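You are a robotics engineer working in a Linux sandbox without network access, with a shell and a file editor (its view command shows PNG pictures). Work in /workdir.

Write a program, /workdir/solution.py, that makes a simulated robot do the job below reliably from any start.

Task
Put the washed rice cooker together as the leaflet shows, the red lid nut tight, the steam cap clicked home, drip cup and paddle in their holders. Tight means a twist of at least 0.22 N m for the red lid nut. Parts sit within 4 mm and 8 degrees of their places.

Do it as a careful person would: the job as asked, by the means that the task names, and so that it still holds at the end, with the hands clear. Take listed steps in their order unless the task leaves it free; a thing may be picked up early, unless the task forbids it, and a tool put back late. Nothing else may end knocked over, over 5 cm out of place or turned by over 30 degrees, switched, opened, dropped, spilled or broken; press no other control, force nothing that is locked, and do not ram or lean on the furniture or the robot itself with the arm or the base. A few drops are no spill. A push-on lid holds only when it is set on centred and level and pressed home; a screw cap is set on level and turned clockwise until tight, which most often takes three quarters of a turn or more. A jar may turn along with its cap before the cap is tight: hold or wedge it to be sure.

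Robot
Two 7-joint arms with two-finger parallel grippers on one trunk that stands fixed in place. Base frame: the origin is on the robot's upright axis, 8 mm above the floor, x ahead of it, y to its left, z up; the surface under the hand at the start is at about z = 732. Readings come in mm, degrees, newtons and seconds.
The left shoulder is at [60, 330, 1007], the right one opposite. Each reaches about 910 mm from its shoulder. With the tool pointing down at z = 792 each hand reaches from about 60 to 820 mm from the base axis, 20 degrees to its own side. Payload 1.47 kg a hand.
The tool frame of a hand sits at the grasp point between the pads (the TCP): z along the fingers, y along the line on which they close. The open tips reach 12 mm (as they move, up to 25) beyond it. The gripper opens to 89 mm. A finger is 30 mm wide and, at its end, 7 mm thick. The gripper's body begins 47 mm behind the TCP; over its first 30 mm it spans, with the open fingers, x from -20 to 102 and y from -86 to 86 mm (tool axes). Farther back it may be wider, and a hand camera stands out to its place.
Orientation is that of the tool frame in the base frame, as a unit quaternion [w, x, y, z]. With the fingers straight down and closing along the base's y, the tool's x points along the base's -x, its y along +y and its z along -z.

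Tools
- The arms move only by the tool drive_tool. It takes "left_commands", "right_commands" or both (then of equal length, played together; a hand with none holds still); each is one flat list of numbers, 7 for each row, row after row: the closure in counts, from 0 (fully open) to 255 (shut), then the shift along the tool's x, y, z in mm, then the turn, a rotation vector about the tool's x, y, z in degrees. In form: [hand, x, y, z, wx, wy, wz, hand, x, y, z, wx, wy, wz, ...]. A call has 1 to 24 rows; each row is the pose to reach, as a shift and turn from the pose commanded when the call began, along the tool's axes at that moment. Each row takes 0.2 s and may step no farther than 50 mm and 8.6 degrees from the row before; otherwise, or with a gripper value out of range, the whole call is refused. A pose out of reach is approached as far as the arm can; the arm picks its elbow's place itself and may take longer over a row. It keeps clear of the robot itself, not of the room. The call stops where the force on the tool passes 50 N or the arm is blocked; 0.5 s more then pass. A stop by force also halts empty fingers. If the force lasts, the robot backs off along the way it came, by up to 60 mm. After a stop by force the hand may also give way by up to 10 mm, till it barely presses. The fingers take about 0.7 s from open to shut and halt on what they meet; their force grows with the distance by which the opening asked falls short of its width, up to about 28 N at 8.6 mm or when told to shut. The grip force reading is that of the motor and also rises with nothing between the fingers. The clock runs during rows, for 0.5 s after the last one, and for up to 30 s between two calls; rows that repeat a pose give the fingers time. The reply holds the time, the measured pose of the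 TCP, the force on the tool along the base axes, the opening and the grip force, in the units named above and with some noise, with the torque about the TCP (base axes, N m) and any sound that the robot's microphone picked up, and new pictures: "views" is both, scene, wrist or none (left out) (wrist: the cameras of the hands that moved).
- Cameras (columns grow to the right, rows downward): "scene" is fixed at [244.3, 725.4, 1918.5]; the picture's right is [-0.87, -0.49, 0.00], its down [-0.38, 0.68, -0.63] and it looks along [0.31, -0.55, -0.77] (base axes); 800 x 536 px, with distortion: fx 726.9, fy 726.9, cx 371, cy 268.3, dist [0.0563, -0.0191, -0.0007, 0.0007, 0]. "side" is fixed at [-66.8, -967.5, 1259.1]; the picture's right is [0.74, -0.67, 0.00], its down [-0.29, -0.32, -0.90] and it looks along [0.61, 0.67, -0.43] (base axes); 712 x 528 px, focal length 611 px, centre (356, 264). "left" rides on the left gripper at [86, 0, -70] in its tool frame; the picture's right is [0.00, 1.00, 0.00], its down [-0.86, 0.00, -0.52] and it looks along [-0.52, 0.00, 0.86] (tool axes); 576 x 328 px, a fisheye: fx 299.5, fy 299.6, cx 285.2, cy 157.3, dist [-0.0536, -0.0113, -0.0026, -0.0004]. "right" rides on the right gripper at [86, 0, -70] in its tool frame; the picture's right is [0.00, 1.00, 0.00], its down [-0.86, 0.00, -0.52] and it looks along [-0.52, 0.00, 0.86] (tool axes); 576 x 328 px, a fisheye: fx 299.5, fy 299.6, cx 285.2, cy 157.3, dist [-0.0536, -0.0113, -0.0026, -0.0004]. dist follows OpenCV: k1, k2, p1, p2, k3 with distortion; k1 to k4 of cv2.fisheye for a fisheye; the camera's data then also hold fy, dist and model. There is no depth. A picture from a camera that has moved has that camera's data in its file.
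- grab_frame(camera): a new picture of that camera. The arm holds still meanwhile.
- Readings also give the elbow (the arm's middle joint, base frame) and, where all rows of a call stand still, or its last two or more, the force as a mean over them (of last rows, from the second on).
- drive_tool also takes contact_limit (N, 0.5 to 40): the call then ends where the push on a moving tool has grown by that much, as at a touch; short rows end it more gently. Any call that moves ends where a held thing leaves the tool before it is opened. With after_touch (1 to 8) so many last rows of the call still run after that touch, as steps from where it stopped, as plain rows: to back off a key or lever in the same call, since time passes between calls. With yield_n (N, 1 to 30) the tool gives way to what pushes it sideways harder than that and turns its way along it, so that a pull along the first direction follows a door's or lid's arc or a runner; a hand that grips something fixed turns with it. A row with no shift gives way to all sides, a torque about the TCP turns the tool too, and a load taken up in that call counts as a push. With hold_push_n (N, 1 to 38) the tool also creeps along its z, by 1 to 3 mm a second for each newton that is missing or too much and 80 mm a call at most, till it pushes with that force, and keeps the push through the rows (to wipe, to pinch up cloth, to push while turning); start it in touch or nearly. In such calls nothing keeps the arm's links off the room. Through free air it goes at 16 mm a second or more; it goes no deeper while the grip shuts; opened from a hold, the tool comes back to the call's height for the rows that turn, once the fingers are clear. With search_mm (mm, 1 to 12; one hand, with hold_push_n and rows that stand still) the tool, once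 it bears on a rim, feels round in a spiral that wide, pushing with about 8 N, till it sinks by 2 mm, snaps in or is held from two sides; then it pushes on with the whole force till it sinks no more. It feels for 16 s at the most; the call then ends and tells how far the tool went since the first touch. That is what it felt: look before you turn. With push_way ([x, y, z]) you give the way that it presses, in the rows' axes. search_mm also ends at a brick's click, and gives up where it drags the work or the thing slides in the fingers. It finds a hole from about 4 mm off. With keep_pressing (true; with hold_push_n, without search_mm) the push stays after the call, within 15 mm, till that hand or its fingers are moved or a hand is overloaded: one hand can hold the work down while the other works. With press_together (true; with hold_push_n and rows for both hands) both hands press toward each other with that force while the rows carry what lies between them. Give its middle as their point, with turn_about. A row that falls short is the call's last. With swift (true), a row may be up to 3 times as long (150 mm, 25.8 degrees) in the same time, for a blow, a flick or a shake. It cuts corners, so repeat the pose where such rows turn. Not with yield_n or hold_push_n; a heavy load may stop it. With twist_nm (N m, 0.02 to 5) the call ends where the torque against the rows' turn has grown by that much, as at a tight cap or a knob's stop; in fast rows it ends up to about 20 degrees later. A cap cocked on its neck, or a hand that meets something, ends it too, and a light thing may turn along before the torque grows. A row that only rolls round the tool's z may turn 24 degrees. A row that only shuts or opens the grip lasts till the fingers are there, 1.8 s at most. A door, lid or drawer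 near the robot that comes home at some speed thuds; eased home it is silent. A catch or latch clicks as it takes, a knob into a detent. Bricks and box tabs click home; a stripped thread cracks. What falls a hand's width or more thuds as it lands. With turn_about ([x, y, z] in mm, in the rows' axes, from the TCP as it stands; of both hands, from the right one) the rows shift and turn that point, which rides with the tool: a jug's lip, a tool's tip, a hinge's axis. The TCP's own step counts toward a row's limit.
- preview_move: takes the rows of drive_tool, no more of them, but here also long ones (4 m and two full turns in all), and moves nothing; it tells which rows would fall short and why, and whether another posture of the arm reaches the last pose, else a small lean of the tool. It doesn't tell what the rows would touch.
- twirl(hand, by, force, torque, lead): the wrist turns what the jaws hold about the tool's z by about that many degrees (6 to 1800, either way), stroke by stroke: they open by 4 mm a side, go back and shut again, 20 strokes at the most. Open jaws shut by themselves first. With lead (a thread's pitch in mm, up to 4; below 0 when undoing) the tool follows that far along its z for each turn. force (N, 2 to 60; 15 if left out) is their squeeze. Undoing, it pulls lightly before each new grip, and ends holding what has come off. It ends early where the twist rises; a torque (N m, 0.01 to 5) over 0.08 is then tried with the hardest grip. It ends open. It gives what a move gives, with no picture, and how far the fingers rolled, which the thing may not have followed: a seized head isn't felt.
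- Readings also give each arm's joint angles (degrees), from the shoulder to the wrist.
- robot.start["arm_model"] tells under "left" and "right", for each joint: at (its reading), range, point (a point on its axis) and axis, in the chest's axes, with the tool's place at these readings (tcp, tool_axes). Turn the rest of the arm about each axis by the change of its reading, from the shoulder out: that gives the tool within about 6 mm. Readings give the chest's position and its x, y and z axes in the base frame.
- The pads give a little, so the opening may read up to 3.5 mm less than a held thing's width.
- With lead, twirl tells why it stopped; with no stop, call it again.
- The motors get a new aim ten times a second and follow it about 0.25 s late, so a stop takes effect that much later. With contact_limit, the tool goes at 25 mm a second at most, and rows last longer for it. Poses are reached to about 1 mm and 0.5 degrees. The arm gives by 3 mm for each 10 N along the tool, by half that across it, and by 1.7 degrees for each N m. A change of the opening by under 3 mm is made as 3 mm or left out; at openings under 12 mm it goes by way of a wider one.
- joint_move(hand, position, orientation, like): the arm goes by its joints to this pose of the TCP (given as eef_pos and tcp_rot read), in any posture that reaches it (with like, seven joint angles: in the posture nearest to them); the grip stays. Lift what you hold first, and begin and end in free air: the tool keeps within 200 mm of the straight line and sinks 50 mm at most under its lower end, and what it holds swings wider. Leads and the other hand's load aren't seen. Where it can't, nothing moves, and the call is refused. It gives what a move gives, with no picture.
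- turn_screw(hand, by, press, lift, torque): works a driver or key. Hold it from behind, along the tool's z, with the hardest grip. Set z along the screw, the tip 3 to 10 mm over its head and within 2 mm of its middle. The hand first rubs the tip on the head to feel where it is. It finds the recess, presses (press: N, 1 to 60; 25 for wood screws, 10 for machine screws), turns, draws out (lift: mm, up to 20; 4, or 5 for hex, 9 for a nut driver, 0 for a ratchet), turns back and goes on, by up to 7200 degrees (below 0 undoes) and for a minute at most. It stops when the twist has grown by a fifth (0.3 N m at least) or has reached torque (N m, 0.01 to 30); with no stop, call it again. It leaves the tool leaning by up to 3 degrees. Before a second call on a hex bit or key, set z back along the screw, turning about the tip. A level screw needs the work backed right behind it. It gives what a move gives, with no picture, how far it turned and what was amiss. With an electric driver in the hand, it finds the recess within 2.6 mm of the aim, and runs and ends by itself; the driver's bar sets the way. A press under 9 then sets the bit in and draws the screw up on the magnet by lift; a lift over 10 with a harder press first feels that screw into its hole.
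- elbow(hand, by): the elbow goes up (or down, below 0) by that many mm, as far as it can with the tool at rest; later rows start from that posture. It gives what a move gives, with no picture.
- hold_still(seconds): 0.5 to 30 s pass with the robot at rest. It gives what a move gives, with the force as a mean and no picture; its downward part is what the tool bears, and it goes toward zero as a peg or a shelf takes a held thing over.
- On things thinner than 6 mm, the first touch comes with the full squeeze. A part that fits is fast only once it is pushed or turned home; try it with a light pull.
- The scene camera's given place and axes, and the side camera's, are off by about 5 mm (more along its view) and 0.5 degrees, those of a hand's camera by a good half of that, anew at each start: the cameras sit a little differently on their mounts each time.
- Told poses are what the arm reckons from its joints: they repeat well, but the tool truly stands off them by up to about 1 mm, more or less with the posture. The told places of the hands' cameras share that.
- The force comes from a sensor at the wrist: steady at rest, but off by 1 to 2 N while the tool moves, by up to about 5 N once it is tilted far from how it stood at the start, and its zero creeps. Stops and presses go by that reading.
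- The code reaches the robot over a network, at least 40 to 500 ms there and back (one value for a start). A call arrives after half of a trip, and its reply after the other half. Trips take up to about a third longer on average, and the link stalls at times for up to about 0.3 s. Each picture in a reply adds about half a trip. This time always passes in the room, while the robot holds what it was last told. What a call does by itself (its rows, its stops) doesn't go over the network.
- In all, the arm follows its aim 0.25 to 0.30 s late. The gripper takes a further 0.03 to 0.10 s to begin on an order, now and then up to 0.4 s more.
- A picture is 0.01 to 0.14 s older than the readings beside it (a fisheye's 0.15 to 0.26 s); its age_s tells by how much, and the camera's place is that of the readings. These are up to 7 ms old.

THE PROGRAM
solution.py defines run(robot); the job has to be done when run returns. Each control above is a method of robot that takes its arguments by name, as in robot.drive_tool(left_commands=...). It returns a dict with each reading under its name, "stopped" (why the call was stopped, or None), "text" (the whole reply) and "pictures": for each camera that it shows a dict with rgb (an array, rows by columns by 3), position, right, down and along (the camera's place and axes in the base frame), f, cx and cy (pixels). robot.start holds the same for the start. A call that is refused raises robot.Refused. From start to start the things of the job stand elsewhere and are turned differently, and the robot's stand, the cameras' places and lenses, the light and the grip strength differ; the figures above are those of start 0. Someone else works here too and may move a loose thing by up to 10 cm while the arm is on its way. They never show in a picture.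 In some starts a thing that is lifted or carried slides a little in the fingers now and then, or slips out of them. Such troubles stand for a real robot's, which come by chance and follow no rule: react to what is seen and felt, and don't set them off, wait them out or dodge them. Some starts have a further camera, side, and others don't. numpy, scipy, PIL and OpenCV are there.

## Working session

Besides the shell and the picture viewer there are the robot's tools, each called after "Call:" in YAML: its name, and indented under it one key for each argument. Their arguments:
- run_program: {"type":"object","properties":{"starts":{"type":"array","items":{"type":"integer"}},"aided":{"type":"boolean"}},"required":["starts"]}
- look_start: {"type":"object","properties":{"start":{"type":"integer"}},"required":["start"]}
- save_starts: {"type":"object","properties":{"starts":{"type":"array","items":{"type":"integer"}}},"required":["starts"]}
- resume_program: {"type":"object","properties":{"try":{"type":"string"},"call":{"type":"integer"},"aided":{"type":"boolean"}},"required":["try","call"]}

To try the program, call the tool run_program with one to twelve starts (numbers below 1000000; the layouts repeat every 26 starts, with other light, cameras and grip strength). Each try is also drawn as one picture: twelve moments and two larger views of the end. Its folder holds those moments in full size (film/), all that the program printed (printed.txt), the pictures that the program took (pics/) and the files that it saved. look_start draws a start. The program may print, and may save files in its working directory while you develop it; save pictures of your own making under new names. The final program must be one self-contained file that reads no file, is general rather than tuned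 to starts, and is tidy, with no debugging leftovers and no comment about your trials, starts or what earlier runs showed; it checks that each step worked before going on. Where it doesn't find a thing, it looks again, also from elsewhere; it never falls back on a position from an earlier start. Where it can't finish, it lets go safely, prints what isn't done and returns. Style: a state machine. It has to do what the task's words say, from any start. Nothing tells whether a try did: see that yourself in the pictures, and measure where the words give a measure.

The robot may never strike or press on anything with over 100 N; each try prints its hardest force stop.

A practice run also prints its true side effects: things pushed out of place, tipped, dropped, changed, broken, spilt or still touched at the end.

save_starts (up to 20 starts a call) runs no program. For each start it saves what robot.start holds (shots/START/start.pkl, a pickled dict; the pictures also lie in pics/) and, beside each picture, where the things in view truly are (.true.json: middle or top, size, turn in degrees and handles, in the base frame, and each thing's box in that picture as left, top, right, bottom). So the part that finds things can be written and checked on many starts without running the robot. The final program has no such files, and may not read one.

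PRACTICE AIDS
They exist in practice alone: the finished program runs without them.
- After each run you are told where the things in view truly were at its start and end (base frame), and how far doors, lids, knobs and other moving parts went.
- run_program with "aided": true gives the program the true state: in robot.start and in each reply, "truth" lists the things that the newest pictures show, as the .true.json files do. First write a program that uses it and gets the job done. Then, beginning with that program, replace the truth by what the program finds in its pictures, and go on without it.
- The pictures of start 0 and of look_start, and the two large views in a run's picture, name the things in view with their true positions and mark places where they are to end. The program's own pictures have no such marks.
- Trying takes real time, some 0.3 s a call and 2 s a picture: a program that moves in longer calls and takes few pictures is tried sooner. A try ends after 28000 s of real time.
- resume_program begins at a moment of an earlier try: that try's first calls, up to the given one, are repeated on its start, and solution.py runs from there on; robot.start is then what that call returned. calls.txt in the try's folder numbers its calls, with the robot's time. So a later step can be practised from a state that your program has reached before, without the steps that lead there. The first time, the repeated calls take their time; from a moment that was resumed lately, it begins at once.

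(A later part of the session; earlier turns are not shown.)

```bash
cd /workdir; cp -r src src_031; cat src/a_geom.py src/b_kit.py
```

```text
"""Puts the washed rice cooker together, part by part, in the order of its leaflet.

Lengths are in mm, angles in degrees, forces in N. A pose is a 4 x 4 matrix in the base frame.
"""
import copy
import itertools
import math
from dataclasses import dataclass, field

import cv2
import numpy as np
from scipy.spatial.transform import Rotation


# ---------------------------------------------------------------- geometry

def vec(*values):
    return np.array(values, float)


UP = vec(0, 0, 1)


def norm(v):
    return np.linalg.norm(v, axis=-1)


def unit(v):
    return v / (norm(v)[..., None] + 1e-12)


def rotation(turn):
    return Rotation.from_rotvec(turn, degrees=True).as_matrix()


def turn_of(matrix):
    return Rotation.from_matrix(matrix[..., :3, :3]).as_rotvec(degrees=True)


def frame(place=(0, 0, 0), turn=(0, 0, 0)):
    pose = np.eye(4)
    pose[:3, :3], pose[:3, 3] = rotation(turn), place
    return pose


def spin(angle):
    return frame(turn=(0, 0, angle))


def shifted(pose, shift):
    moved = pose.copy()
    moved[..., :3, 3] += shift
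    return moved


def apply(pose, points):
    return np.asarray(points, float) @ pose[:3, :3].T + pose[:3, 3]


def bearing(v):
    return np.degrees(np.arctan2(v[..., 1], v[..., 0]))


def wrap(angle):
    return (angle + 180) % 360 - 180


def tilt_of(pose):
    return math.degrees(math.acos(np.clip(pose[2, 2], -1, 1)))


def tool(heading, lean):
    """Fingers down and tipped by lean towards heading, which is the camera's side."""
    return spin(heading) @ frame(turn=(0, -lean, 0)) @ frame(turn=(180, 0, 0))


inv = np.linalg.inv


class Trouble(Exception):
    """A step did not work out."""


# ---------------------------------------------------------------- shapes
# edges(eye) gives rows of a point and its tangent on the lines that a camera at eye can see.

@dataclass
class Ring:
    """Where one of the rings (radius, z) below it stands out farther in the picture, that one takes its place."""
    radius: float
    z: float
    at: tuple = (0, 0)
    below: tuple = ()

    def edges(self, eye=None):
        a = np.linspace(0, 2 * math.pi, 12 + int(self.radius / 2), endpoint=False)
        out, along = np.c_[np.cos(a), np.sin(a), 0 * a], np.c_[-np.sin(a), np.cos(a), 0 * a]
        points = vec(*self.at, self.z) + self.radius * out
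        for radius, z in self.below if eye is not None else ():
            lower = vec(*self.at, z) + radius * out
            beyond = ((lower - points) * np.cross(along, eye - points)).sum(1) > 0
            points[beyond] = lower[beyond]
        return np.c_[points, along]


@dataclass
class Line:
    corners: list

    def edges(self, eye=None):
        corners, rows = np.array(self.corners, float), []
        for a, b in zip(corners, corners[1:]):
            length = norm(b - a)
            trim = min(3 / length, .25)
            rows += [[*(a + t * (b - a)), *unit(b - a)] for t in np.linspace(trim, 1 - trim, 3 + int(length / 12))]
        return np.array(rows)


@dataclass
class Tube:
    outer: float
    low: float
    high: float
    inner: float = -1e3
    at: tuple = (0, 0)

    def distance(self, p):
        r = np.hypot(p[..., 0] - self.at[0], p[..., 1] - self.at[1])
        return outside(np.maximum(r - self.outer, self.inner - r),
                       np.maximum(p[..., 2] - self.high, self.low - p[..., 2]))

    def outline(self):
        return [row[:3] for z in (self.low, self.high) for row in Ring(self.outer, z, self.at).edges()[::2]]

    def edges(self, eye):
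        towards = eye[:2] - self.at
        if norm(towards) < self.outer + .12 * abs(eye[2] - self.high):
            return np.zeros((0, 6))
        side = math.degrees(math.acos(self.outer / norm(towards)))
        return np.vstack([Line(apply(frame((*self.at, 0), (0, 0, bearing(towards) + angle)),
                                     [(self.outer, 0, self.low), (self.outer, 0, self.high)])).edges()
                          for angle in (side, -side)])


@dataclass
class Box:
    x: tuple
    y: tuple
    z: tuple
    bevel: float = 0
    draft: float = 0
    ways: tuple = (0, 1, 2)

    def distance(self, p):
        return outside(*(np.maximum(p[..., i] - high, low - p[..., i])
                         for i, (low, high) in enumerate((self.x, self.y, self.z))))

    def outline(self):
        return list(itertools.product(*(np.linspace(low, high, 2 + int((high - low) / 45))
                                        for low, high in (self.x, self.y, self.z))))

    def edges(self, eye):
        spans = np.array([self.x, self.y, self.z], float)
        middle, half, axes = spans.mean(1), np.ptp(spans, axis=1) / 2 - self.bevel, np.eye(3)
        rows = [np.zeros((0, 6))]
        for i, a, b in itertools.product(self.ways, (-1, 1), (-1, 1)):
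            faces = np.array([a * axes[i - 1], b * axes[i - 2]])
            point = middle + faces.sum(0) * half
            if np.prod(faces @ (eye - point)) < 0:
                out = unit(np.cross(axes[i], eye - point))
                point += self.bevel * out * np.sign(out @ faces.sum(0))
                ends = np.array([point - axes[i] * half, point + axes[i] * half])
                ends[:, :2] -= np.sign(ends - middle)[:, :2] * self.draft * (self.z[1] - ends[:, 2:])
                rows.append(Line(ends).edges())
        return np.vstack(rows)


def outside(*gaps):
    gaps = np.stack(gaps)
    return np.sqrt((np.maximum(gaps, 0) ** 2).sum(0)) + np.minimum(gaps.max(0), 0)


# ---------------------------------------------------------------- the kit
# Each thing is described standing upright, with its foot at z = 0 and x pointing away from the user.

ROUND = tuple(range(0, 360, 15))
TWOFOLD = (0, 180)
ASKEW = 8
WARMER, REDDER = vec(7, -7, 0), vec(1.8, -1.8, 0)
LIGHTER, DARKER, PALER = vec(1.5, 1.5, 1.5), vec(1.5, -2.4, -.4), vec(7, -6, 1)


@dataclass
class Blob:
    """Round a thing's middle, there is more colour at radius inner than at outer; its solids from first on have it."""
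    inner: float
    outer: float
    colour: np.ndarray
    first: int = 0


@dataclass
class Hold:
    """A family of grips on a part in rest: the pads close on width round point, and stay above point's height.

    They open by play more. With touch, the tips first feel for what is under them and back off by that much.
    """
    point: tuple
    width: float
    headings: tuple
    leans: tuple
    play: float = 14
    cost: float = 0
    seats: bool = True
    touch: float = None
    rest: np.ndarray = field(default_factory=frame)


@dataclass
class Part:
    """Solids take up room; marks are edges to see, the outline first; middle is a height on the axis.

    The part slides by entry into its seat on host. It is carried at slant, and may come to hang lower by sag.
    """
    label: str
    solids: list
    marks: list
    middle: float
    blobs: list
    turns: tuple = (0,)
    holds: list = ()
    host: str = None
    seat: np.ndarray = None
    entry: float = 0
    sag: float = 30
    slant: np.ndarray = field(default_factory=frame)
    on_block: np.ndarray = None
    points_at: tuple = None
    rests: list = ()
    underside: list = ()

    def __post_init__(self):
        self.hull = np.array([point for solid in self.solids for point in solid.outline()])
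        self.radius = norm(self.hull - self.middle * UP).max()

    def centre(self, pose):
        return apply(pose, self.middle * UP)

    def attitudes(self):
        """The ways in which the part can lie on the origin."""
        return [spin(heading) @ rest for rest in self.rests or [frame()]
                for heading in ((0,) if self.turns == ROUND and tilt_of(rest) % 180 < 1 else range(0, 360, 30))]

    def level(self, pose):
        """A frame with the base's axes at the middle of the part, in the frame of the part at pose."""
        return inv(pose) @ frame(self.centre(pose))


def rectangle(x, y, z):
    return Line([(x, y, z), (-x, y, z), (-x, -y, z), (x, -y, z), (x, y, z)])


def pair(box):
    return [box, Box(box.x, (-box.y[1], -box.y[0]), box.z, box.bevel)]


def tipped(tilt, middle, height, roll=0):
    """A rest in which a part is tilted towards x, with its middle at height over the origin."""
    return frame((0, 0, height), (0, tilt, 0)) @ frame((0, 0, -middle), (0, 0, roll))


def shifting(point, width, rest):
    """Grips with which to turn a lying part, and wide ones with which to fetch it askew out of a tight spot."""
    return [Hold(point, width, TWOFOLD, (0,), cost=3, seats=False, rest=rest),
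            Hold(point, width, range(0, 360, 30), (30, 50), play=30, cost=ASKEW, seats=False, rest=rest)]


def righting(width, side, over):
    """Grips for a round part that lies on its side or stands on its head."""
    return [*shifting((0, 0, 4), width, side),
            Hold((width / 2 - 19, 0, 3), width, (0,), (55, 62, 68), cost=2, seats=False, rest=over)]


POSTS = pair(Box((93.9, 106.7), (8.8, 18), (124, 149.2), 1.5))
HOLDERS = [Box((-29, 29), (113, 143), (46.7, 75), .5), Box((-33.2, 33.2), (-137.8, -122.2), (27.7, 70.5), .5)]
EARS = pair(Box((-20, 20), (93, 105.9), (92.8, 112), 2.5))
HANDLE = Box((-58, -44.2), (-25.9, 25.9), (24, 39.8), 2.5)
POT_SLANT = frame((0, -76, 0), (12, 0, 0)) @ frame((0, 79, 0))  # held level by one ear, it prises the fingers open
NUT_SIDE, NUT_OVER = tipped(90, 12, 19.5), tipped(180, 12, 11.5)
CAP_SIDE, CAP_OVER = tipped(90, 19, 19), tipped(180, 19, 7)
PIN_SIDE, PIN_OVER = tipped(83, 24.5, 7.5), tipped(180, 24.5, 4.5)
WEIGHT_SIDE, WEIGHT_OVER = tipped(90, 13, 13), tipped(180, 13, 12.5)
PADDLE_FLAT = tipped(88.2, 32, 3.8)
CUP_SIDE, CUP_END, CUP_OVER = tipped(90, 24, 10.5, 90), tipped(90, 24, 24.5), tipped(180, 24, 24, 90)

KIT = {
    'body': Part(
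        'cooker body',
        [Tube(108, 0, 118, 81), Tube(101, 0, 123, 85), Tube(90, 0, 33), Box((-125, -90), (-56, 56), (0, 100)),
         Box((-20, 20), (-125, 115), (40, 66)), *POSTS, *HOLDERS],
        [Ring(101.8, 125.4), Ring(80.95, 121.2), *POSTS, *HOLDERS],
        124, [Blob(92, 150, WARMER)]),
    'block': Part(
        'draining block',
        [Box((-65, 65), (-50, 50), (0, 22)), Box((27, 43), (-35, 35), (0, 42))],
        [rectangle(65, 50, 22)],
        22, [], TWOFOLD),
    'pot': Part(
        'inner pot',
        [Tube(79, 0, 94, 75.5), Tube(88, 90, 94, 75.5), Tube(79, 0, 3), *EARS],
        [Ring(87.9, 94.3), Ring(75.4, 94.3), *EARS],
        94, [Blob(72, 105, DARKER)], TWOFOLD,
        [Hold((0, 100, 94.3), 12, TWOFOLD, range(0, 91, 10), touch=0)],
        'body', frame((0, 0, 35)), 92, sag=35, slant=POT_SLANT),
    'insert': Part(
        'steaming insert',
        [Tube(68.5, 0, 16), Tube(5, 16, 44), Tube(8, 44, 61.5)],
        [Ring(68.7, 16.5), Tube(7.9, 44, 60.5), Ring(8.05, 60.5)],
        16, [Blob(58, 82, WARMER), Blob(28, 82, WARMER)], ROUND,
        [Hold((0, 0, 38), 16, (0,), (0, 8, 15, 22))],
        'pot', frame((0, 0, 4)), 92),
    'gasket': Part(
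        'sealing gasket',
        [Tube(87.3, 8, 14, 70), Tube(74, 0, 14, 70)],
        [Ring(87.7, 13.4, below=((87.5, 8),)), Ring(69.9, 12.3)],
        14, [Blob(78, 102, WARMER), Blob(78, 52, WARMER)], ROUND,
        [Hold((0, 78.3, 5), 19, TWOFOLD, (0, 15, 30))],
        'pot', frame((0, 0, 88)), 8),
    'plate': Part(
        'pressure plate',
        [Tube(86.5, 6, 10), Tube(68, 0, 10), Tube(7, 10, 47), Tube(4.7, 10, 53, at=(52, 0)),
         Box((85, 105.5), (-7.6, 7.6), (6, 10))],
        [Ring(87, 9.2), Line([(87, -7.6, 10), (105.5, -7.6, 10), (105.5, 7.6, 10), (87, 7.6, 10)]),
         Tube(4.7, 12, 53, at=(52, 0)), Ring(4.8, 52.2, (52, 0)), Tube(7, 12, 30)],
        10, [Blob(75, 100, WARMER), Blob(35, 100, WARMER)], (0,),
        [Hold((0, 0, 13), 14, ROUND, (0, 15, 30, 45, 55, 65))],
        'gasket', frame((0, 0, 7.6)), 14, points_at=(100, 0, 0)),
    'lid': Part(
        'lid shell',
        [Tube(88, 0, 19), Tube(85, 0, 23), HANDLE],
        [Ring(86.2, 22, below=((88, 18.5), (88, 0))), Ring(7.8, 24), Ring(5.5, 24, (52, 0)), Ring(5.4, 24, (12, 52)),
         Ring(9.4, 24, (12, 52)), Ring(8.5, 24, (12, -52)), HANDLE],
        23, [Blob(74, 108, WARMER), Blob(74, 108, LIGHTER), Blob(28, 108, LIGHTER)], (0,),
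        [Hold((-51, 0, 26), 14, (90, 270), (0, 15, -15, 30))],
        'plate', frame((0, 0, 9.4)), 44),
    'nut': Part(
        'red lid nut',
        [Tube(19.8, 6, 23), Tube(13.7, 0, 6)],
        [Ring(19.05, 23.3)],
        12, [Blob(9, 42, REDDER)], ROUND,
        [Hold((0, 0, 5), 41, (0,), (0, 12, 25, 40)),
         Hold((4, 0, 7), 41, (180,), (58, 65), cost=2, rest=NUT_SIDE), *righting(41, NUT_SIDE, NUT_OVER)],
        'lid', frame((0, 0, 24)), 14,
        rests=[frame(), NUT_SIDE, NUT_OVER], underside=[Ring(20, 6), Ring(13.7, 0), Tube(20, 6, 22)]),
    'cap': Part(
        'steam cap',
        [Tube(19, 12, 22), Tube(12.5, 12, 27), Tube(8, 0, 12)],
        [Ring(19.1, 22.5), Ring(9.7, 26.3), Ring(8.2, 26.3), Ring(5.2, 26.3), Ring(3.7, 26.3)],
        19, [Blob(13, 32, DARKER)], ROUND,
        [Hold((0, 0, 15), 38, (0,), (0, 15, 30, 45, 55)),
         Hold((9, 0, 7), 38, (0,), (0,), cost=4, rest=CAP_SIDE),
         Hold((11, 0, 4), 38, (0,), (-15,), cost=3, rest=CAP_SIDE), *righting(38, CAP_SIDE, CAP_OVER)],
        'lid', frame((12, -52, 12)), 12, on_block=frame((-35, -20, 10)),
        rests=[frame(), tipped(47.5, 19, 18.7), CAP_SIDE, CAP_OVER],
        underside=[Ring(19.2, 12), Tube(19.2, 12, 22), Ring(8.1, 0), Tube(8.1, 0, 12)]),
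    'pin': Part(
        'float pin',
        [Tube(7, 20, 29), Tube(4.5, 0, 20)],
        [Ring(7.1, 28.7, below=((7.1, 20),)), Tube(4.6, 0, 17), Ring(4.5, 0)],
        24.5, [Blob(3, 18, REDDER)], ROUND,
        [Hold((0, 0, 21), 14, (0,), (0, 15, 30, 45, 55)), Hold((11.5, 0, 2), 14, (0,), (0,), cost=4, rest=PIN_SIDE),
         *shifting((-5, 0, 2), 14, PIN_SIDE),
         Hold((-14, 0, 1.5), 9, (0,), (50, 55, 62), cost=2, seats=False, rest=PIN_OVER)],
        'lid', frame((12, 52, 4)), 20, on_block=frame((-40, 25, 5)),
        rests=[frame(), PIN_SIDE, PIN_OVER], underside=[Ring(7, 20), Tube(7.1, 20, 29)]),
    'weight': Part(
        'pressure weight',
        [Tube(13, 0, 17), Tube(13, 17, 23.5), Tube(7, 17, 25.5)],
        [Ring(13.1, 23.9, below=((12.85, .2),)), Tube(12.8, 0, 23), Ring(13, 16.5)],
        13, [Blob(6, 32, DARKER, 1), Blob(6, 32, WARMER)], ROUND,
        [Hold((0, 0, 6), 26, (0,), (0, 15, 30, 45)),
         Hold((3, 0, 2), 26, (180,), (58, 65), cost=2, rest=WEIGHT_SIDE), *righting(26, WEIGHT_SIDE, WEIGHT_OVER)],
        'lid', frame((52, 0, 28)), 16, rests=[frame(), WEIGHT_SIDE, WEIGHT_OVER], underside=[Ring(12.85, .2)]),
    'paddle': Part(
        'rice paddle',
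        [Box((-2.6, 2.6), (-27.5, 27.5), (0, 55)), Box((-2.6, 2.6), (-18, 18), (55, 68)),
         Box((-4.5, 4.5), (-8.8, 8.8), (68, 164.5))],
        [Box((-4.6, 4.6), (-10.6, 10.6), (80, 160), .8, draft=(0, .022), ways=(2,)),
         Box((-4.6, 4.6), (-7, 7), (76, 164.6), .8, ways=(1,)), Line([(0, -20, -.4), (0, 20, -.4)]),
         Box((-3.2, 3.2), (-27.7, 27.7), (8, 54.6), 1, ways=(2,)),
         *(Line([(x, side * 27.8, 54.6), (x, side * 9.5, 81)]) for side in (-1, 1) for x in (-2.7, 2.7))],
        32, [Blob(17, 48, WARMER), Blob(17, 48, LIGHTER)], TWOFOLD,
        [Hold((0, 0, 130), 20, (0,), (0, 20, -20, 40, -40)),
         Hold((93, 0, 1.5), 20, (180,), (25, 35, 45, 55), touch=1.5, rest=PADDLE_FLAT),
         *shifting((100, 0, 1.5), 20, PADDLE_FLAT), *shifting((0, 0, 1), 56, PADDLE_FLAT)],
        'body', frame((0, -130, 30), (0, 0, 90)), 41, sag=60, on_block=frame((35, 0, 5), (0, -1.1, 0)),
        rests=[PADDLE_FLAT]),
    'cup': Part(
        'drip cup',
        [Box((-22, 22), (-8, 8), (0, 1.5)), *pair(Box((-22, 22), (9.5, 10.7), (12, 47.5))),
         *(Box(x, (-8, 8), (12, 47.5)) for x in ((-24.7, -23.5), (23.5, 24.7)))],
        [rectangle(24.8, 10.8, 47.4), rectangle(23.2, 9.2, 47.4), rectangle(23.3, 9.3, .5),
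         Box((-24.8, 24.8), (-10.8, 10.8), (0, 48), 3.3, draft=.023, ways=(2,))],
        24, [Blob(7, 48, PALER)], TWOFOLD,
        [Hold((0, 5, 37), 50, (90,), (0, 10, 15, 20)), Hold((0, -3, 37), 50, (90,), (0, 15)),
         Hold((0, 0, 37), 50, (90,), (30, 45, 60)), Hold((0, 0, 30), 22, (0,), (0, 15, 30, 45)),
         Hold((-14, 0, 30), 22, (0,), (35, 45, 55, 65), cost=1),
         Hold((-10, 0, 28), 22, (-45, -30, -15, 15, 30, 45), (45, 55, 65), play=50, cost=ASKEW, seats=False),
         Hold((0, 0, 2), 49, (180,), (55, 62), cost=2, seats=False, rest=CUP_SIDE),
         Hold((2, 0, 18), 21, (180,), (55, 62), cost=2, seats=False, rest=CUP_END),
         *shifting((0, 0, 3), 49, CUP_SIDE), *shifting((0, 0, 22), 21, CUP_END),
         Hold((-7, 0, 14), 49, (0,), (62, 68), cost=2, seats=False, rest=CUP_OVER),
         Hold((0, 0, 18), 21, (90,), (0, 55, 62), cost=2, seats=False, rest=CUP_OVER)],
        'body', frame((0, 128, 50)), 25, rests=[frame(), CUP_SIDE, CUP_END, CUP_OVER]),
}
ORDER = [name for name, part in KIT.items() if part.host]
ON_BLOCK = [name for name, part in KIT.items() if part.on_block is not None]
SEARCH_ORDER = ['gasket', 'lid', 'pot', 'body', 'insert', 'plate', 'nut', 'block', 'weight', 'cup']
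```

```bash
cd /workdir; cat src/d_arm.py src/e_plan.py
```

```text
# ---------------------------------------------------------------- the arms

OPEN = 88.8
CAMERA_AT = vec(86, 0, -70)
CAMERA_ALONG = vec(-.52, 0, .86)
PAD = vec(0, 0, 15)
STRAIGHT_WRIST = 10


def tip_reach(opening):
    """How far the fingertips stand beyond the TCP: they swing forward as they close."""
    return math.sqrt(55 ** 2 - (opening / 2 - 9) ** 2) - 30.5


OPEN_FINGERS = [Line([(x, side * y, z) for x, y, z in corners]) for side in (-1, 1) for corners in (
    [(14, 44, 10), (-14, 44, 10), (-14, 44.1, -24)], [(15, 47, 10.75), (15, 55, 10.75)],
    [(15, 52.2, 11), (15, 52.2, -4)])]


def finger_boxes(opening):
    """What the fingers hide from their camera, in the tool frame."""
    tip, pad = tip_reach(opening), opening / 2
    return [Box((-x, x), sorted((side * (pad + inner), side * (pad + outer))), (tip - back, tip - front))
            for side in (-1, 1)
            for x, inner, outer, front, back in
            ((15.5, 0, 10, 0, 40), (17, 3, 16, 22, 60), (19, 8, 25, 42, 75), (19, 8, 50, 60, 80))]


def hand_spheres(opening):
    """The hand as spheres (x, y, z, radius) in the tool frame."""
    tip, pad = tip_reach(opening), opening / 2
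    finger = [(x, pad + 4, tip - back, 4) for x in (-12, 0, 12) for back in (3, 14)]
    finger += [(x, pad + 6, tip - 28, 6) for x in (-10, 10)]
    finger += [(x, y, z, r) for x in (-10, 10) for y, z, r in
               ((pad + 10, tip - 45, 8), (pad + 24, tip - 60, 10), (pad / 2 + 45, -68, 16))]
    spheres = finger + [(x, -y, z, r) for x, y, z, r in finger]
    spheres += [(0, y, -68, 22) for y in (-24, 0, 24)]
    spheres += [(0, 0, -112, 42), (48, 0, -92, 24), (86, 0, -68, 23), (88, 0, -95, 25), (-38, 0, -148, 36),
                (0, 0, -165, 48), (0, 0, -215, 50), (0, 0, -260, 50)]
    return np.array(spheres, float)


class Chain:
    """Kinematics of one arm, for many postures at once."""

    def __init__(self, start, side):
        model = start['arm_model'][side]
        chest = shifted(frame(), start['chest position'])
        chest[:3, :3] = np.transpose(start['chest axes'])
        self.zero = vec(*model['at'])
        self.low, self.high = np.transpose(model['range'])
        self.points = apply(chest, model['point'])
        self.axes = unit(np.array(model['axis']) @ chest[:3, :3].T)
        self.tool = chest @ frame(model['tcp'], turn_of(np.transpose(model['tool_axes'])))
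        self.shoulder = self.points[0]
        self.roll_sense = round(self.axes[6] @ self.tool[:3, 2])

    def forward(self, joints):
        """Tool poses, and a point and the direction of each joint's axis."""
        pose = np.tile(np.eye(4), (len(joints), 1, 1))
        points, axes = [], []
        for point, axis, angle in zip(self.points, self.axes, (joints - self.zero).T):
            points.append(pose[:, :3, :3] @ point + pose[:, :3, 3])
            axes.append(pose[:, :3, :3] @ axis)
            step = np.tile(np.eye(4), (len(joints), 1, 1))
            step[:, :3, :3] = rotation(angle[:, None] * axis)
            step[:, :3, 3] = point - step[:, :3, :3] @ point
            pose = pose @ step
        return pose @ self.tool, np.stack(points, 1), np.stack(axes, 1)

    def between(self, start, end, shares):
        """Poses and joints at these shares of the way by the joints from one (pose, joints) to another."""
        weights = np.c_[1 - shares, shares]
        poses, joints = map(np.array, zip(start, end))
        offsets = (poses - self.forward(joints)[0])[:, :3, 3]
        return shifted(self.forward(weights @ joints)[0], weights @ offsets), weights @ joints

    def solve(self, poses, seed=None, rise=0):
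        """Elbow-up joint angles for the poses, and how strained each is (inf: out of reach, or when raised by rise)."""
        poses = np.asarray(poses)
        joints = np.zeros((len(poses), 7)) + (vec(0, 10, 0, 90, 0, 60, 0) if seed is None else seed)
        if seed is None:
            joints[:, 0] = self.axes[0, 2] * bearing(poses[:, :3, 3] - 200 * poses[:, :3, 2] - self.shoulder)
        ease = vec(1, 1, .05, 1, 1, 1, 3)
        for _ in range(45):
            now, points, axes = self.forward(joints)
            miss = np.c_[poses[:, :3, 3] - now[:, :3, 3],
                         200 * np.radians(turn_of(poses[:, :3, :3] @ now[:, :3, :3].transpose(0, 2, 1)))]
            if norm(miss).max() < .05:
                break
            slopes = np.concatenate([np.cross(axes, now[:, None, :3, 3] - points), 200 * axes], 2)
            eased = slopes * ease[:, None]
            step = eased @ np.linalg.solve(slopes.transpose(0, 2, 1) @ eased + 50 * np.eye(6), miss[..., None])
            step = np.degrees(step[..., 0])
            step *= np.minimum(1, 15 / (np.abs(step[:, :6]).max(1, keepdims=True) + 1e-9))
            joints += step
            joints[:, 6] = wrap(joints[:, 6])
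            joints[:, :6] = np.clip(joints[:, :6], self.low[:6], self.high[:6])
        reach = np.maximum(norm(points[:, 5] - self.shoulder), norm(points[:, 5] + rise * UP - self.shoulder))
        room = np.minimum(joints - self.low, self.high - joints).min(1)
        strain = (np.maximum(reach - 590, 0) / 35) ** 2 + (np.maximum(300 - reach, 0) / 50) ** 2 \
            + (joints[:, 4] / 90) ** 2 + (joints[:, 6] / 130) ** 2 + (np.maximum(joints[:, 5] - 110, 0) / 30) ** 2 \
            + np.clip((2 * STRAIGHT_WRIST - joints[:, 5]) / STRAIGHT_WRIST, 0, 2.5)
        return joints, np.where((norm(miss) < .5) & (reach < (643 if rise else 647)) & (room > 6), strain, np.inf)


class Arm:
    """One arm: its latest readings, the pose that it was last told, and its moves."""

    def __init__(self, robot, side):
        self.robot, self.side = robot, side
        self.chain = Chain(robot.start, side)
        self.closure, self.heard = 0, ''
        self.read(robot.start)
        self.aim = self.pose

    def read(self, reply):
        w, x, y, z = reply[self.side + '_tcp_rot']
        self.pose = frame(reply[self.side + '_eef_pos'], Rotation.from_quat([x, y, z, w]).as_rotvec(degrees=True))
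        self.joints = vec(*reply[self.side + '_joint angles'])
        self.force = vec(*reply[self.side + '_contact_force'])
        self.torque = vec(*reply[self.side + '_wrist_torque'])
        self.width = reply[self.side + '_width']
        self.stopped = reply['stopped'] or ('out of reach' if 'out of reach' in reply['text'] else None)
        self.heard += ' '.join(line for line in reply['text'].splitlines() if 'heard' in line)

    def drive(self, poses, **options):
        rows = [[self.closure, *step[:3, 3], *turn_of(step)] for step in inv(self.aim) @ np.array(poses)]
        self.read(self.robot.drive_tool(**{self.side + '_commands': np.ravel(rows).tolist()}, **options))
        self.aim = self.pose if self.stopped else poses[-1]

    def glide(self, goal, stride=20, twist=6, **options):
        """Goes straight to goal; tells whether it got there without a stop."""
        start = self.aim
        shift, turn = (goal - start)[:3, 3], turn_of(inv(start) @ goal)
        count = max(1, math.ceil(max(norm(shift) / stride, norm(turn) / twist)))
        poses = [shifted(start @ frame(turn=turn * t), shift * t) for t in np.arange(1, count + 1) / count]
        for first in range(0, count, 24):
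            self.drive(poses[first:first + 24], **options)
            if self.stopped:
                return False
        return True

    def nudge(self, shift, stride=20, **options):
        return self.glide(shifted(self.aim, shift), stride, **options)

    def settle(self, goal, point):
        """Works off the joints' friction until the readings put point (tool frame) where goal has it."""
        for gain in (.8, .6, .5, .5, .5):
            miss, turn = apply(goal, point) - apply(self.pose, point), turn_of(inv(self.pose) @ goal)
            if norm(miss[:2]) < .45 and abs(miss[2]) < 1 and norm(turn) < .6:
                return
            if norm(miss) > 8:
                raise Trouble('the %s arm does not get to its place' % self.side)
            aim = self.aim @ frame(point, turn * gain * (norm(turn) > .3)) @ frame(-vec(*point))
            self.glide(shifted(aim, miss * gain))

    def reach(self, goal, point):
        self.glide(goal)
        self.settle(goal, point)

    def sink(self, goal, limit, stride=4, up=UP):
        """Goes straight against up to goal's level; tells whether something that bears limit stopped it."""
        for _ in range(4):
            before = self.pose
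            if self.nudge((goal - self.pose)[:3, 3] @ up * up, stride, contact_limit=limit):
                return False
            if (before - self.pose)[:3, 3] @ up < 1:
                break
        return True

    def screw(self, angle, twist, pitch=0, **options):
        """Rolls the hand by angle, following a thread; tells whether it got there without a stop."""
        steps = np.linspace(0, angle, 1 + max(1, math.ceil(abs(angle) / twist)))[1:]
        self.drive([self.aim @ frame((0, 0, pitch * step / 360), (0, 0, step)) for step in steps], **options)
        return not self.stopped

    def swing(self, pose, joints, splits=3):
        """Goes to pose by the joints, in halves where the robot refuses the whole way."""
        x, y, z, w = Rotation.from_matrix(pose[:3, :3]).as_quat().tolist()
        try:
            self.read(self.robot.joint_move(hand=self.side, position=pose[:3, 3].tolist(),
                                            orientation=[w, x, y, z], like=joints.tolist()))
        except self.robot.Refused:
            if not splits:
                raise
            middle = (self.joints + joints) / 2
            self.swing(self.chain.forward(middle[None])[0][0], middle, splits - 1)
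            self.swing(pose, joints, splits - 1)
        self.aim = self.pose if self.stopped else pose
        self.check_way()

    def ferry(self, start, end, **options):
        """Goes from one (pose, joints) to another, starting and ending softly so that a load is not shaken loose."""
        probe, _ = self.chain.between(start, end, np.linspace(0, 1, 11))
        steps = inv(probe[:-1]) @ probe[1:]
        count = 3 + 10 * max(norm(steps[:, :3, 3]).max() / 20, norm(turn_of(steps)).max() / 4.5)
        legs = math.ceil(count / 24)
        eased = np.sin(np.linspace(0, math.pi / 2, 1 + math.ceil(count / legs))[1:]) ** 2
        for leg in range(legs):
            self.drive(self.chain.between(start, end, (leg + eased) / legs)[0], **options)
            self.check_way()

    def check_way(self):
        if self.stopped:
            raise Trouble('the %s arm was stopped on its way: %s' % (self.side, self.stopped))

    def fingers(self, opening):
        closure = round(float(np.clip(255 * (1 - opening / OPEN), 0, 255)))
        if closure != self.closure:
            self.closure = closure
            self.drive([self.aim])

    def picture(self):
        self.read(self.robot.hold_still(seconds=.5))
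        return self.robot.grab_frame(camera=self.side)['pictures'][self.side]


# ---------------------------------------------------------------- planning

DETOUR = 5
GLANCES = [(0, 22), (45, 55), (-45, 55), (0, 38), (0, 55), (0, 5), (0, 68)]


@dataclass
class Grip:
    """The hand's pose in the frame of the part that it holds."""
    pose: np.ndarray
    hold: Hold
    cost: float

    @property
    def opening(self):
        return self.hold.width + self.hold.play


@dataclass
class Stance:
    """An arm's posture with which it has a grip on a part that lies at pose."""
    pose: np.ndarray
    joints: np.ndarray
    cost: float


@dataclass
class Move:
    """It ends in the part's 'seat', at a 'relay' on the way there or, after trouble, 'aside'."""
    side: str
    grip: Grip
    pick: Stance
    put: Stance
    kind: str = 'relay'
    hover: float = 30

    @property
    def cost(self):
        return self.grip.cost + self.pick.cost + self.put.cost


def grips_of(part):
    grips = []
    for hold in part.holds:
        for heading, lean in itertools.product(hold.headings, hold.leans):
            hand, tip = tool(heading, lean), tip_reach(hold.width)
            bite = apply(hand, (-13 * np.clip(lean / 40, -1, 1), 0, tip - max(abs(lean) - 50, 0) * .35))
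            bite[2] = apply(hand, [(-15, 0, tip), (15, 0, tip)])[:, 2].min()
            skew = 0 if hold.cost < ASKEW else abs(wrap(2 * heading)) / 2
            pose = inv(hold.rest) @ shifted(hand, hold.point - bite)
            grips.append(Grip(pose, hold, hold.cost + (lean / 45) ** 2 + skew / 15))
    return grips


def way_off(hand):
    """The steepest way in which a hand can leave a grip, sliding along its pads."""
    return unit(UP - hand[2, 1] * hand[:3, 1])


class Planner:
    """Chooses grips, resting spots and ways for the arms."""

    def __init__(self, world, chains):
        self.world, self.chains = world, chains
        self.area = None

    def arm_gap(self, side, poses, joints, opening, skip=(), extra=None, slim=1):
        """Room round hand and forearm in each pose; that round the fingers is counted slim times."""
        tools, points, _ = self.chains[side].forward(joints)
        spheres = hand_spheres(opening)
        centres = spheres[:, :3] @ poses[:, :3, :3].transpose(0, 2, 1) + poses[:, None, :3, 3]
        forearm = np.linspace(points[:, 5], points[:, 3], 5, axis=1) + (poses - tools)[:, None, :3, 3]
        centres, radii = np.concatenate([centres, forearm], 1), np.r_[spheres[:, 3], [55] * 5]
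        gap = np.minimum(self.world.gap(centres, skip, extra), centres[..., 2] - self.world.table) - radii
        return (gap * np.where(radii < 7, slim, 1)).min(1)

    def stances(self, name, side, grip, poses, rise=50):
        """For each of the poses, the best way to have this grip on the part there and to lift it by rise."""
        part, chain = KIT[name], self.chains[side]
        options = (np.array(poses)[:, None] @ np.array([spin(turn) for turn in part.turns])).reshape(-1, 4, 4)
        hands = options @ grip.pose
        joints, cost = np.zeros((len(options), 7)), np.full(len(options), np.inf)
        near = (hands[:, 2, 2] < .05) & (norm(hands[:, :3, 3] - 247 * hands[:, :3, 2] - chain.shoulder) < 720) \
            & (abs(hands[:, 2, 1]) < np.where(abs(options[:, 2, 2]) < .2, .2, .6))
        if near.any():
            joints[near], cost[near] = chain.solve(hands[near], rise=rise)
            if tilt_of(part.slant):
                cost[near] += chain.solve(options[near] @ part.slant @ grip.pose, joints[near], rise)[1] / 4
        found = []
        for pose, rows in zip(poses, np.arange(len(options)).reshape(len(poses), -1)):
            some = rows[np.isfinite(cost[rows])]
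            if len(some):
                gap = self.arm_gap(side, hands[some], joints[some], grip.opening, extra={name: pose}, slim=3)
                cost[some] += np.where(gap > 1, 4 / np.maximum(gap, 1), np.inf) + 3 * abs(hands[some, 2, 1])
            best = rows[cost[rows].argmin()]
            found.append(Stance(options[best], joints[best], cost[best]))
        return found

    def viewpoints(self, place, distance, skip):
        """(side, pose, joints) from which a hand's camera has the place in the middle of its picture, best first."""
        found = []
        for side, chain in sorted(self.chains.items(), key=lambda item: norm(place - item[1].shoulder)):
            hands = np.array([tool(bearing(place - chain.shoulder) + aside, lean) for aside, lean in GLANCES])
            hands[:, :3, 3] = place - hands[:, :3, :3] @ (CAMERA_AT + distance * CAMERA_ALONG)
            joints, strain = chain.solve(hands)
            usable = np.isfinite(strain) & (self.arm_gap(side, hands, joints, OPEN) > 30)
            found += [(side, hands[i], joints[i]) for i in np.flatnonzero(usable)]
        found.sort(key=lambda viewpoint: not self.world.in_sight(place, apply(viewpoint[1], CAMERA_AT), skip))
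        return found if len(found) > 2 or distance > 450 else found + self.viewpoints(place, distance + 70, skip)

    def poke(self, place, side):
        """(side, pose, point of the tool) with which shut fingers best press down on place; side is preferred."""
        options = []
        for (name, chain), lean in itertools.product(self.chains.items(), (0, 20, 35, 50)):
            tip = vec(-15 * (lean > 0), 0, tip_reach(0))
            hands = np.array([tool(bearing(place - chain.shoulder) + aside, lean) for aside in (0, 30, -30, 60, -60)])
            hands[:, :3, 3] = place - hands[:, :3, :3] @ tip
            joints, strain = chain.solve(hands, rise=40)
            gap = self.arm_gap(name, hands, joints, 0, ('cap',), slim=3)
            cost = strain + np.where(gap > 6, 10 / np.maximum(gap, 6), np.inf) + lean / 100 + 2 * (name != side)
            options.append((cost.min(), name, hands[cost.argmin()], tip))
        return min(options, key=lambda option: option[0])[1:]

    def free_spots(self, name):
        """Poses in which the part can rest on the table, within reach of both arms and no more upset than it is."""
        part, spots, chosen = KIT[name], [], []
        upset = max(tilt_of(self.world.poses[name]), tilt_of(part.attitudes()[0])) + 15
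        attitudes = [pose for pose in part.attitudes() if tilt_of(pose) < upset]
        places = itertools.product(range(400, 720, 40), range(-440, 441, 40))
        for place in sorted(places, key=lambda place: math.dist(place, (520, 0))):
            if len(chosen) < 8 and all(math.dist(place, other) > 110 for other in chosen):
                for pose in frame((*place, self.world.table)) @ attitudes:
                    points = apply(pose, part.hull)
                    if self.world.gap(np.vstack([points, points.mean(0)]), (name,)).min() > 30 and self.on_table(points):
                        spots.append(pose)
                        chosen += [place] * (place not in chosen)
        return spots

    def on_table(self, points):
        return all(cv2.pointPolygonTest(self.area, (x, y), False) >= 0 for x, y, _ in points)

    def mark_table(self):
        """Whatever lies between the things as they were found is table."""
        feet = [apply(pose, KIT[name].solids[0].outline()) for name, pose in self.world.poses.items()]
        self.area = cv2.convexHull(np.vstack(feet)[:, :2].astype(np.float32))

    def next_move(self, name, goal, failed):
        """The move that takes the part to goal or, where no grip suits both ends, to a resting spot on the way there.

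        The grips of the failed moves are avoided.
        """
        part, moves = KIT[name], []
        hover = part.entry + part.sag
        for side, grip in itertools.product(self.chains, grips_of(part)):
            grip.cost += sum(side == move.side and np.allclose(grip.pose, move.grip.pose) for move in failed) ** 2 / 2
            moves.append(Move(side, grip, *self.stances(name, side, grip, [self.world.poses[name]]),
                              *self.stances(name, side, grip, [goal], hover), 'seat', hover))
            moves[-1].put.cost += 0 if grip.hold.seats else np.inf
        best = min(moves, key=lambda move: move.cost)
        spots = self.free_spots(name) if best.cost > DETOUR else []
        if spots:
            best = self.by_way_of(name, moves, spots)
        if not np.isfinite(best.cost):
            raise Trouble('no grip found for the %s' % part.label)
        return best

    def by_way_of(self, name, moves, spots):
        """The first of the cheapest series of moves, where the grip may be changed at any of the spots."""
        upset = tilt_of(self.world.poses[name]) + 15
        moves = sorted(moves, key=lambda move: move.grip.cost + move.pick.cost)[:8] \
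            + sorted(moves, key=lambda move: move.grip.cost + move.put.cost)[:8] \
            + [move for move in moves if move.grip.hold.cost < ASKEW and 45 < tilt_of(move.grip.hold.rest) < upset]
        stances = [self.stances(name, move.side, move.grip, spots) + [move.put] for move in moves]
        costs = np.array([[stance.cost for stance in row] for row in stances])
        grips, to_go = vec(*(move.grip.cost for move in moves)), np.r_[[np.inf] * len(spots), 0]
        for _ in range(3):
            to_go[:-1] = DETOUR / 2 + (costs[:, :-1].T + grips + (costs + to_go).min(1)).min(1)
        totals = (costs + to_go).T + grips + [move.pick.cost for move in moves]
        spot, way = np.unravel_index(totals.argmin(), totals.shape)
        if spot == len(spots) or not np.isfinite(totals.min()):
            return moves[way]
        return Move(moves[way].side, moves[way].grip, moves[way].pick, stances[way][spot])

    def way_out(self, name, move):
        """A move that ends the given one on a free spot of the table, from high enough for the part to hang anyhow."""
        spots = self.free_spots(name)
        hover = min(norm(apply(inv(move.grip.pose), KIT[name].hull) - PAD).max() + 15, 180)
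        puts = self.stances(name, move.side, move.grip, spots, hover) if spots else []
        put = min(puts, key=lambda stance: stance.cost, default=move.pick)
        return Move(move.side, move.grip, move.pick, put if np.isfinite(put.cost) else move.pick, 'aside', hover)

    def way_up(self, name, pose, up):
        """The shortest shift along the table after which nothing is in the way of lifting the part along up."""
        shifts = np.array(grid((32, 8), (32, 8), 0))
        column = apply(pose, KIT[name].hull) + np.arange(5, 130, 12)[:, None, None] * up
        gaps = self.world.gap(column + shifts[:, None, None], (name,)).min((1, 2))
        return shifts[(np.minimum(gaps, 8) - norm(shifts) / 8).argmax()]

    def route(self, arm, goal, joints, load, gentle):
        """Waypoints (pose, joints) of a low way to goal that keeps the arm and its load (name, pose in hand) clear.

        A gentle way rises and falls in straight lines, so its waypoints have the joints of the pose under them.
        """
        chain, start, end = arm.chain, (arm.aim, arm.joints), (goal, joints)
        skip = load[:1] if load else ()

        def room(poses, postures):
            gap = self.arm_gap(arm.side, poses, postures, min(arm.width, OPEN), skip)
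            if load:
                points = np.array([apply(pose @ load[1], KIT[load[0]].hull) for pose in poses])
                gap = np.minimum(gap, np.minimum(self.world.gap(points, skip), points[..., 2] - self.world.table).min(1))
            return gap

        def raised(pose, seed):
            """The pose itself and some above it, drawn towards the shoulder where they are out of reach."""
            inward = unit((chain.shoulder - pose[:3, 3]) * (1, 1, 0))
            found = [(0, pose, seed)]
            for rise in (40, 90, 140, 200, 270):
                poses = [shifted(pose, rise * UP + back * inward) for back in (0, 12, 30, 60, 110)]
                postures, strain = chain.solve(poses, found[-1][2])
                found += [(rise, poses[i], postures[i]) for i in np.flatnonzero(np.isfinite(strain))[:1]]
            return [(rise, (pose, seed if gentle else posture)) for rise, pose, posture in found]

        ends = room(*map(np.array, zip(start, end)))
        pairs = sorted(itertools.product(raised(*start), raised(*end)),
                       key=lambda pair: sum(rise + 30 * (rise > 0) for rise, _ in pair))
        for margin, slope in ((min(KIT[load[0]].sag, 45) if load else 22, .25), (15, .1), (6, .05)):
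            for (rise, out), (fall, over) in pairs:
                way = [start] + [out] * (rise > 0) + [over] * (fall > 0) + [end]
                poses, postures = map(np.concatenate, zip(*(
                    chain.between(a, b, np.linspace(0, 1, 6 + int(np.abs(b[1] - a[1]).max() / 2)))
                    for a, b in zip(way, way[1:]))))
                needed = np.minimum(ends[0] - 4 + slope * norm((poses - poses[0])[:, :2, 3]),
                                    ends[1] - 4 + slope * norm((poses - poses[-1])[:, :2, 3]))
                if (room(poses, postures) > np.minimum(needed, margin)).all():
                    return way
        raise Trouble('no clear way for the %s arm' % arm.side)
```

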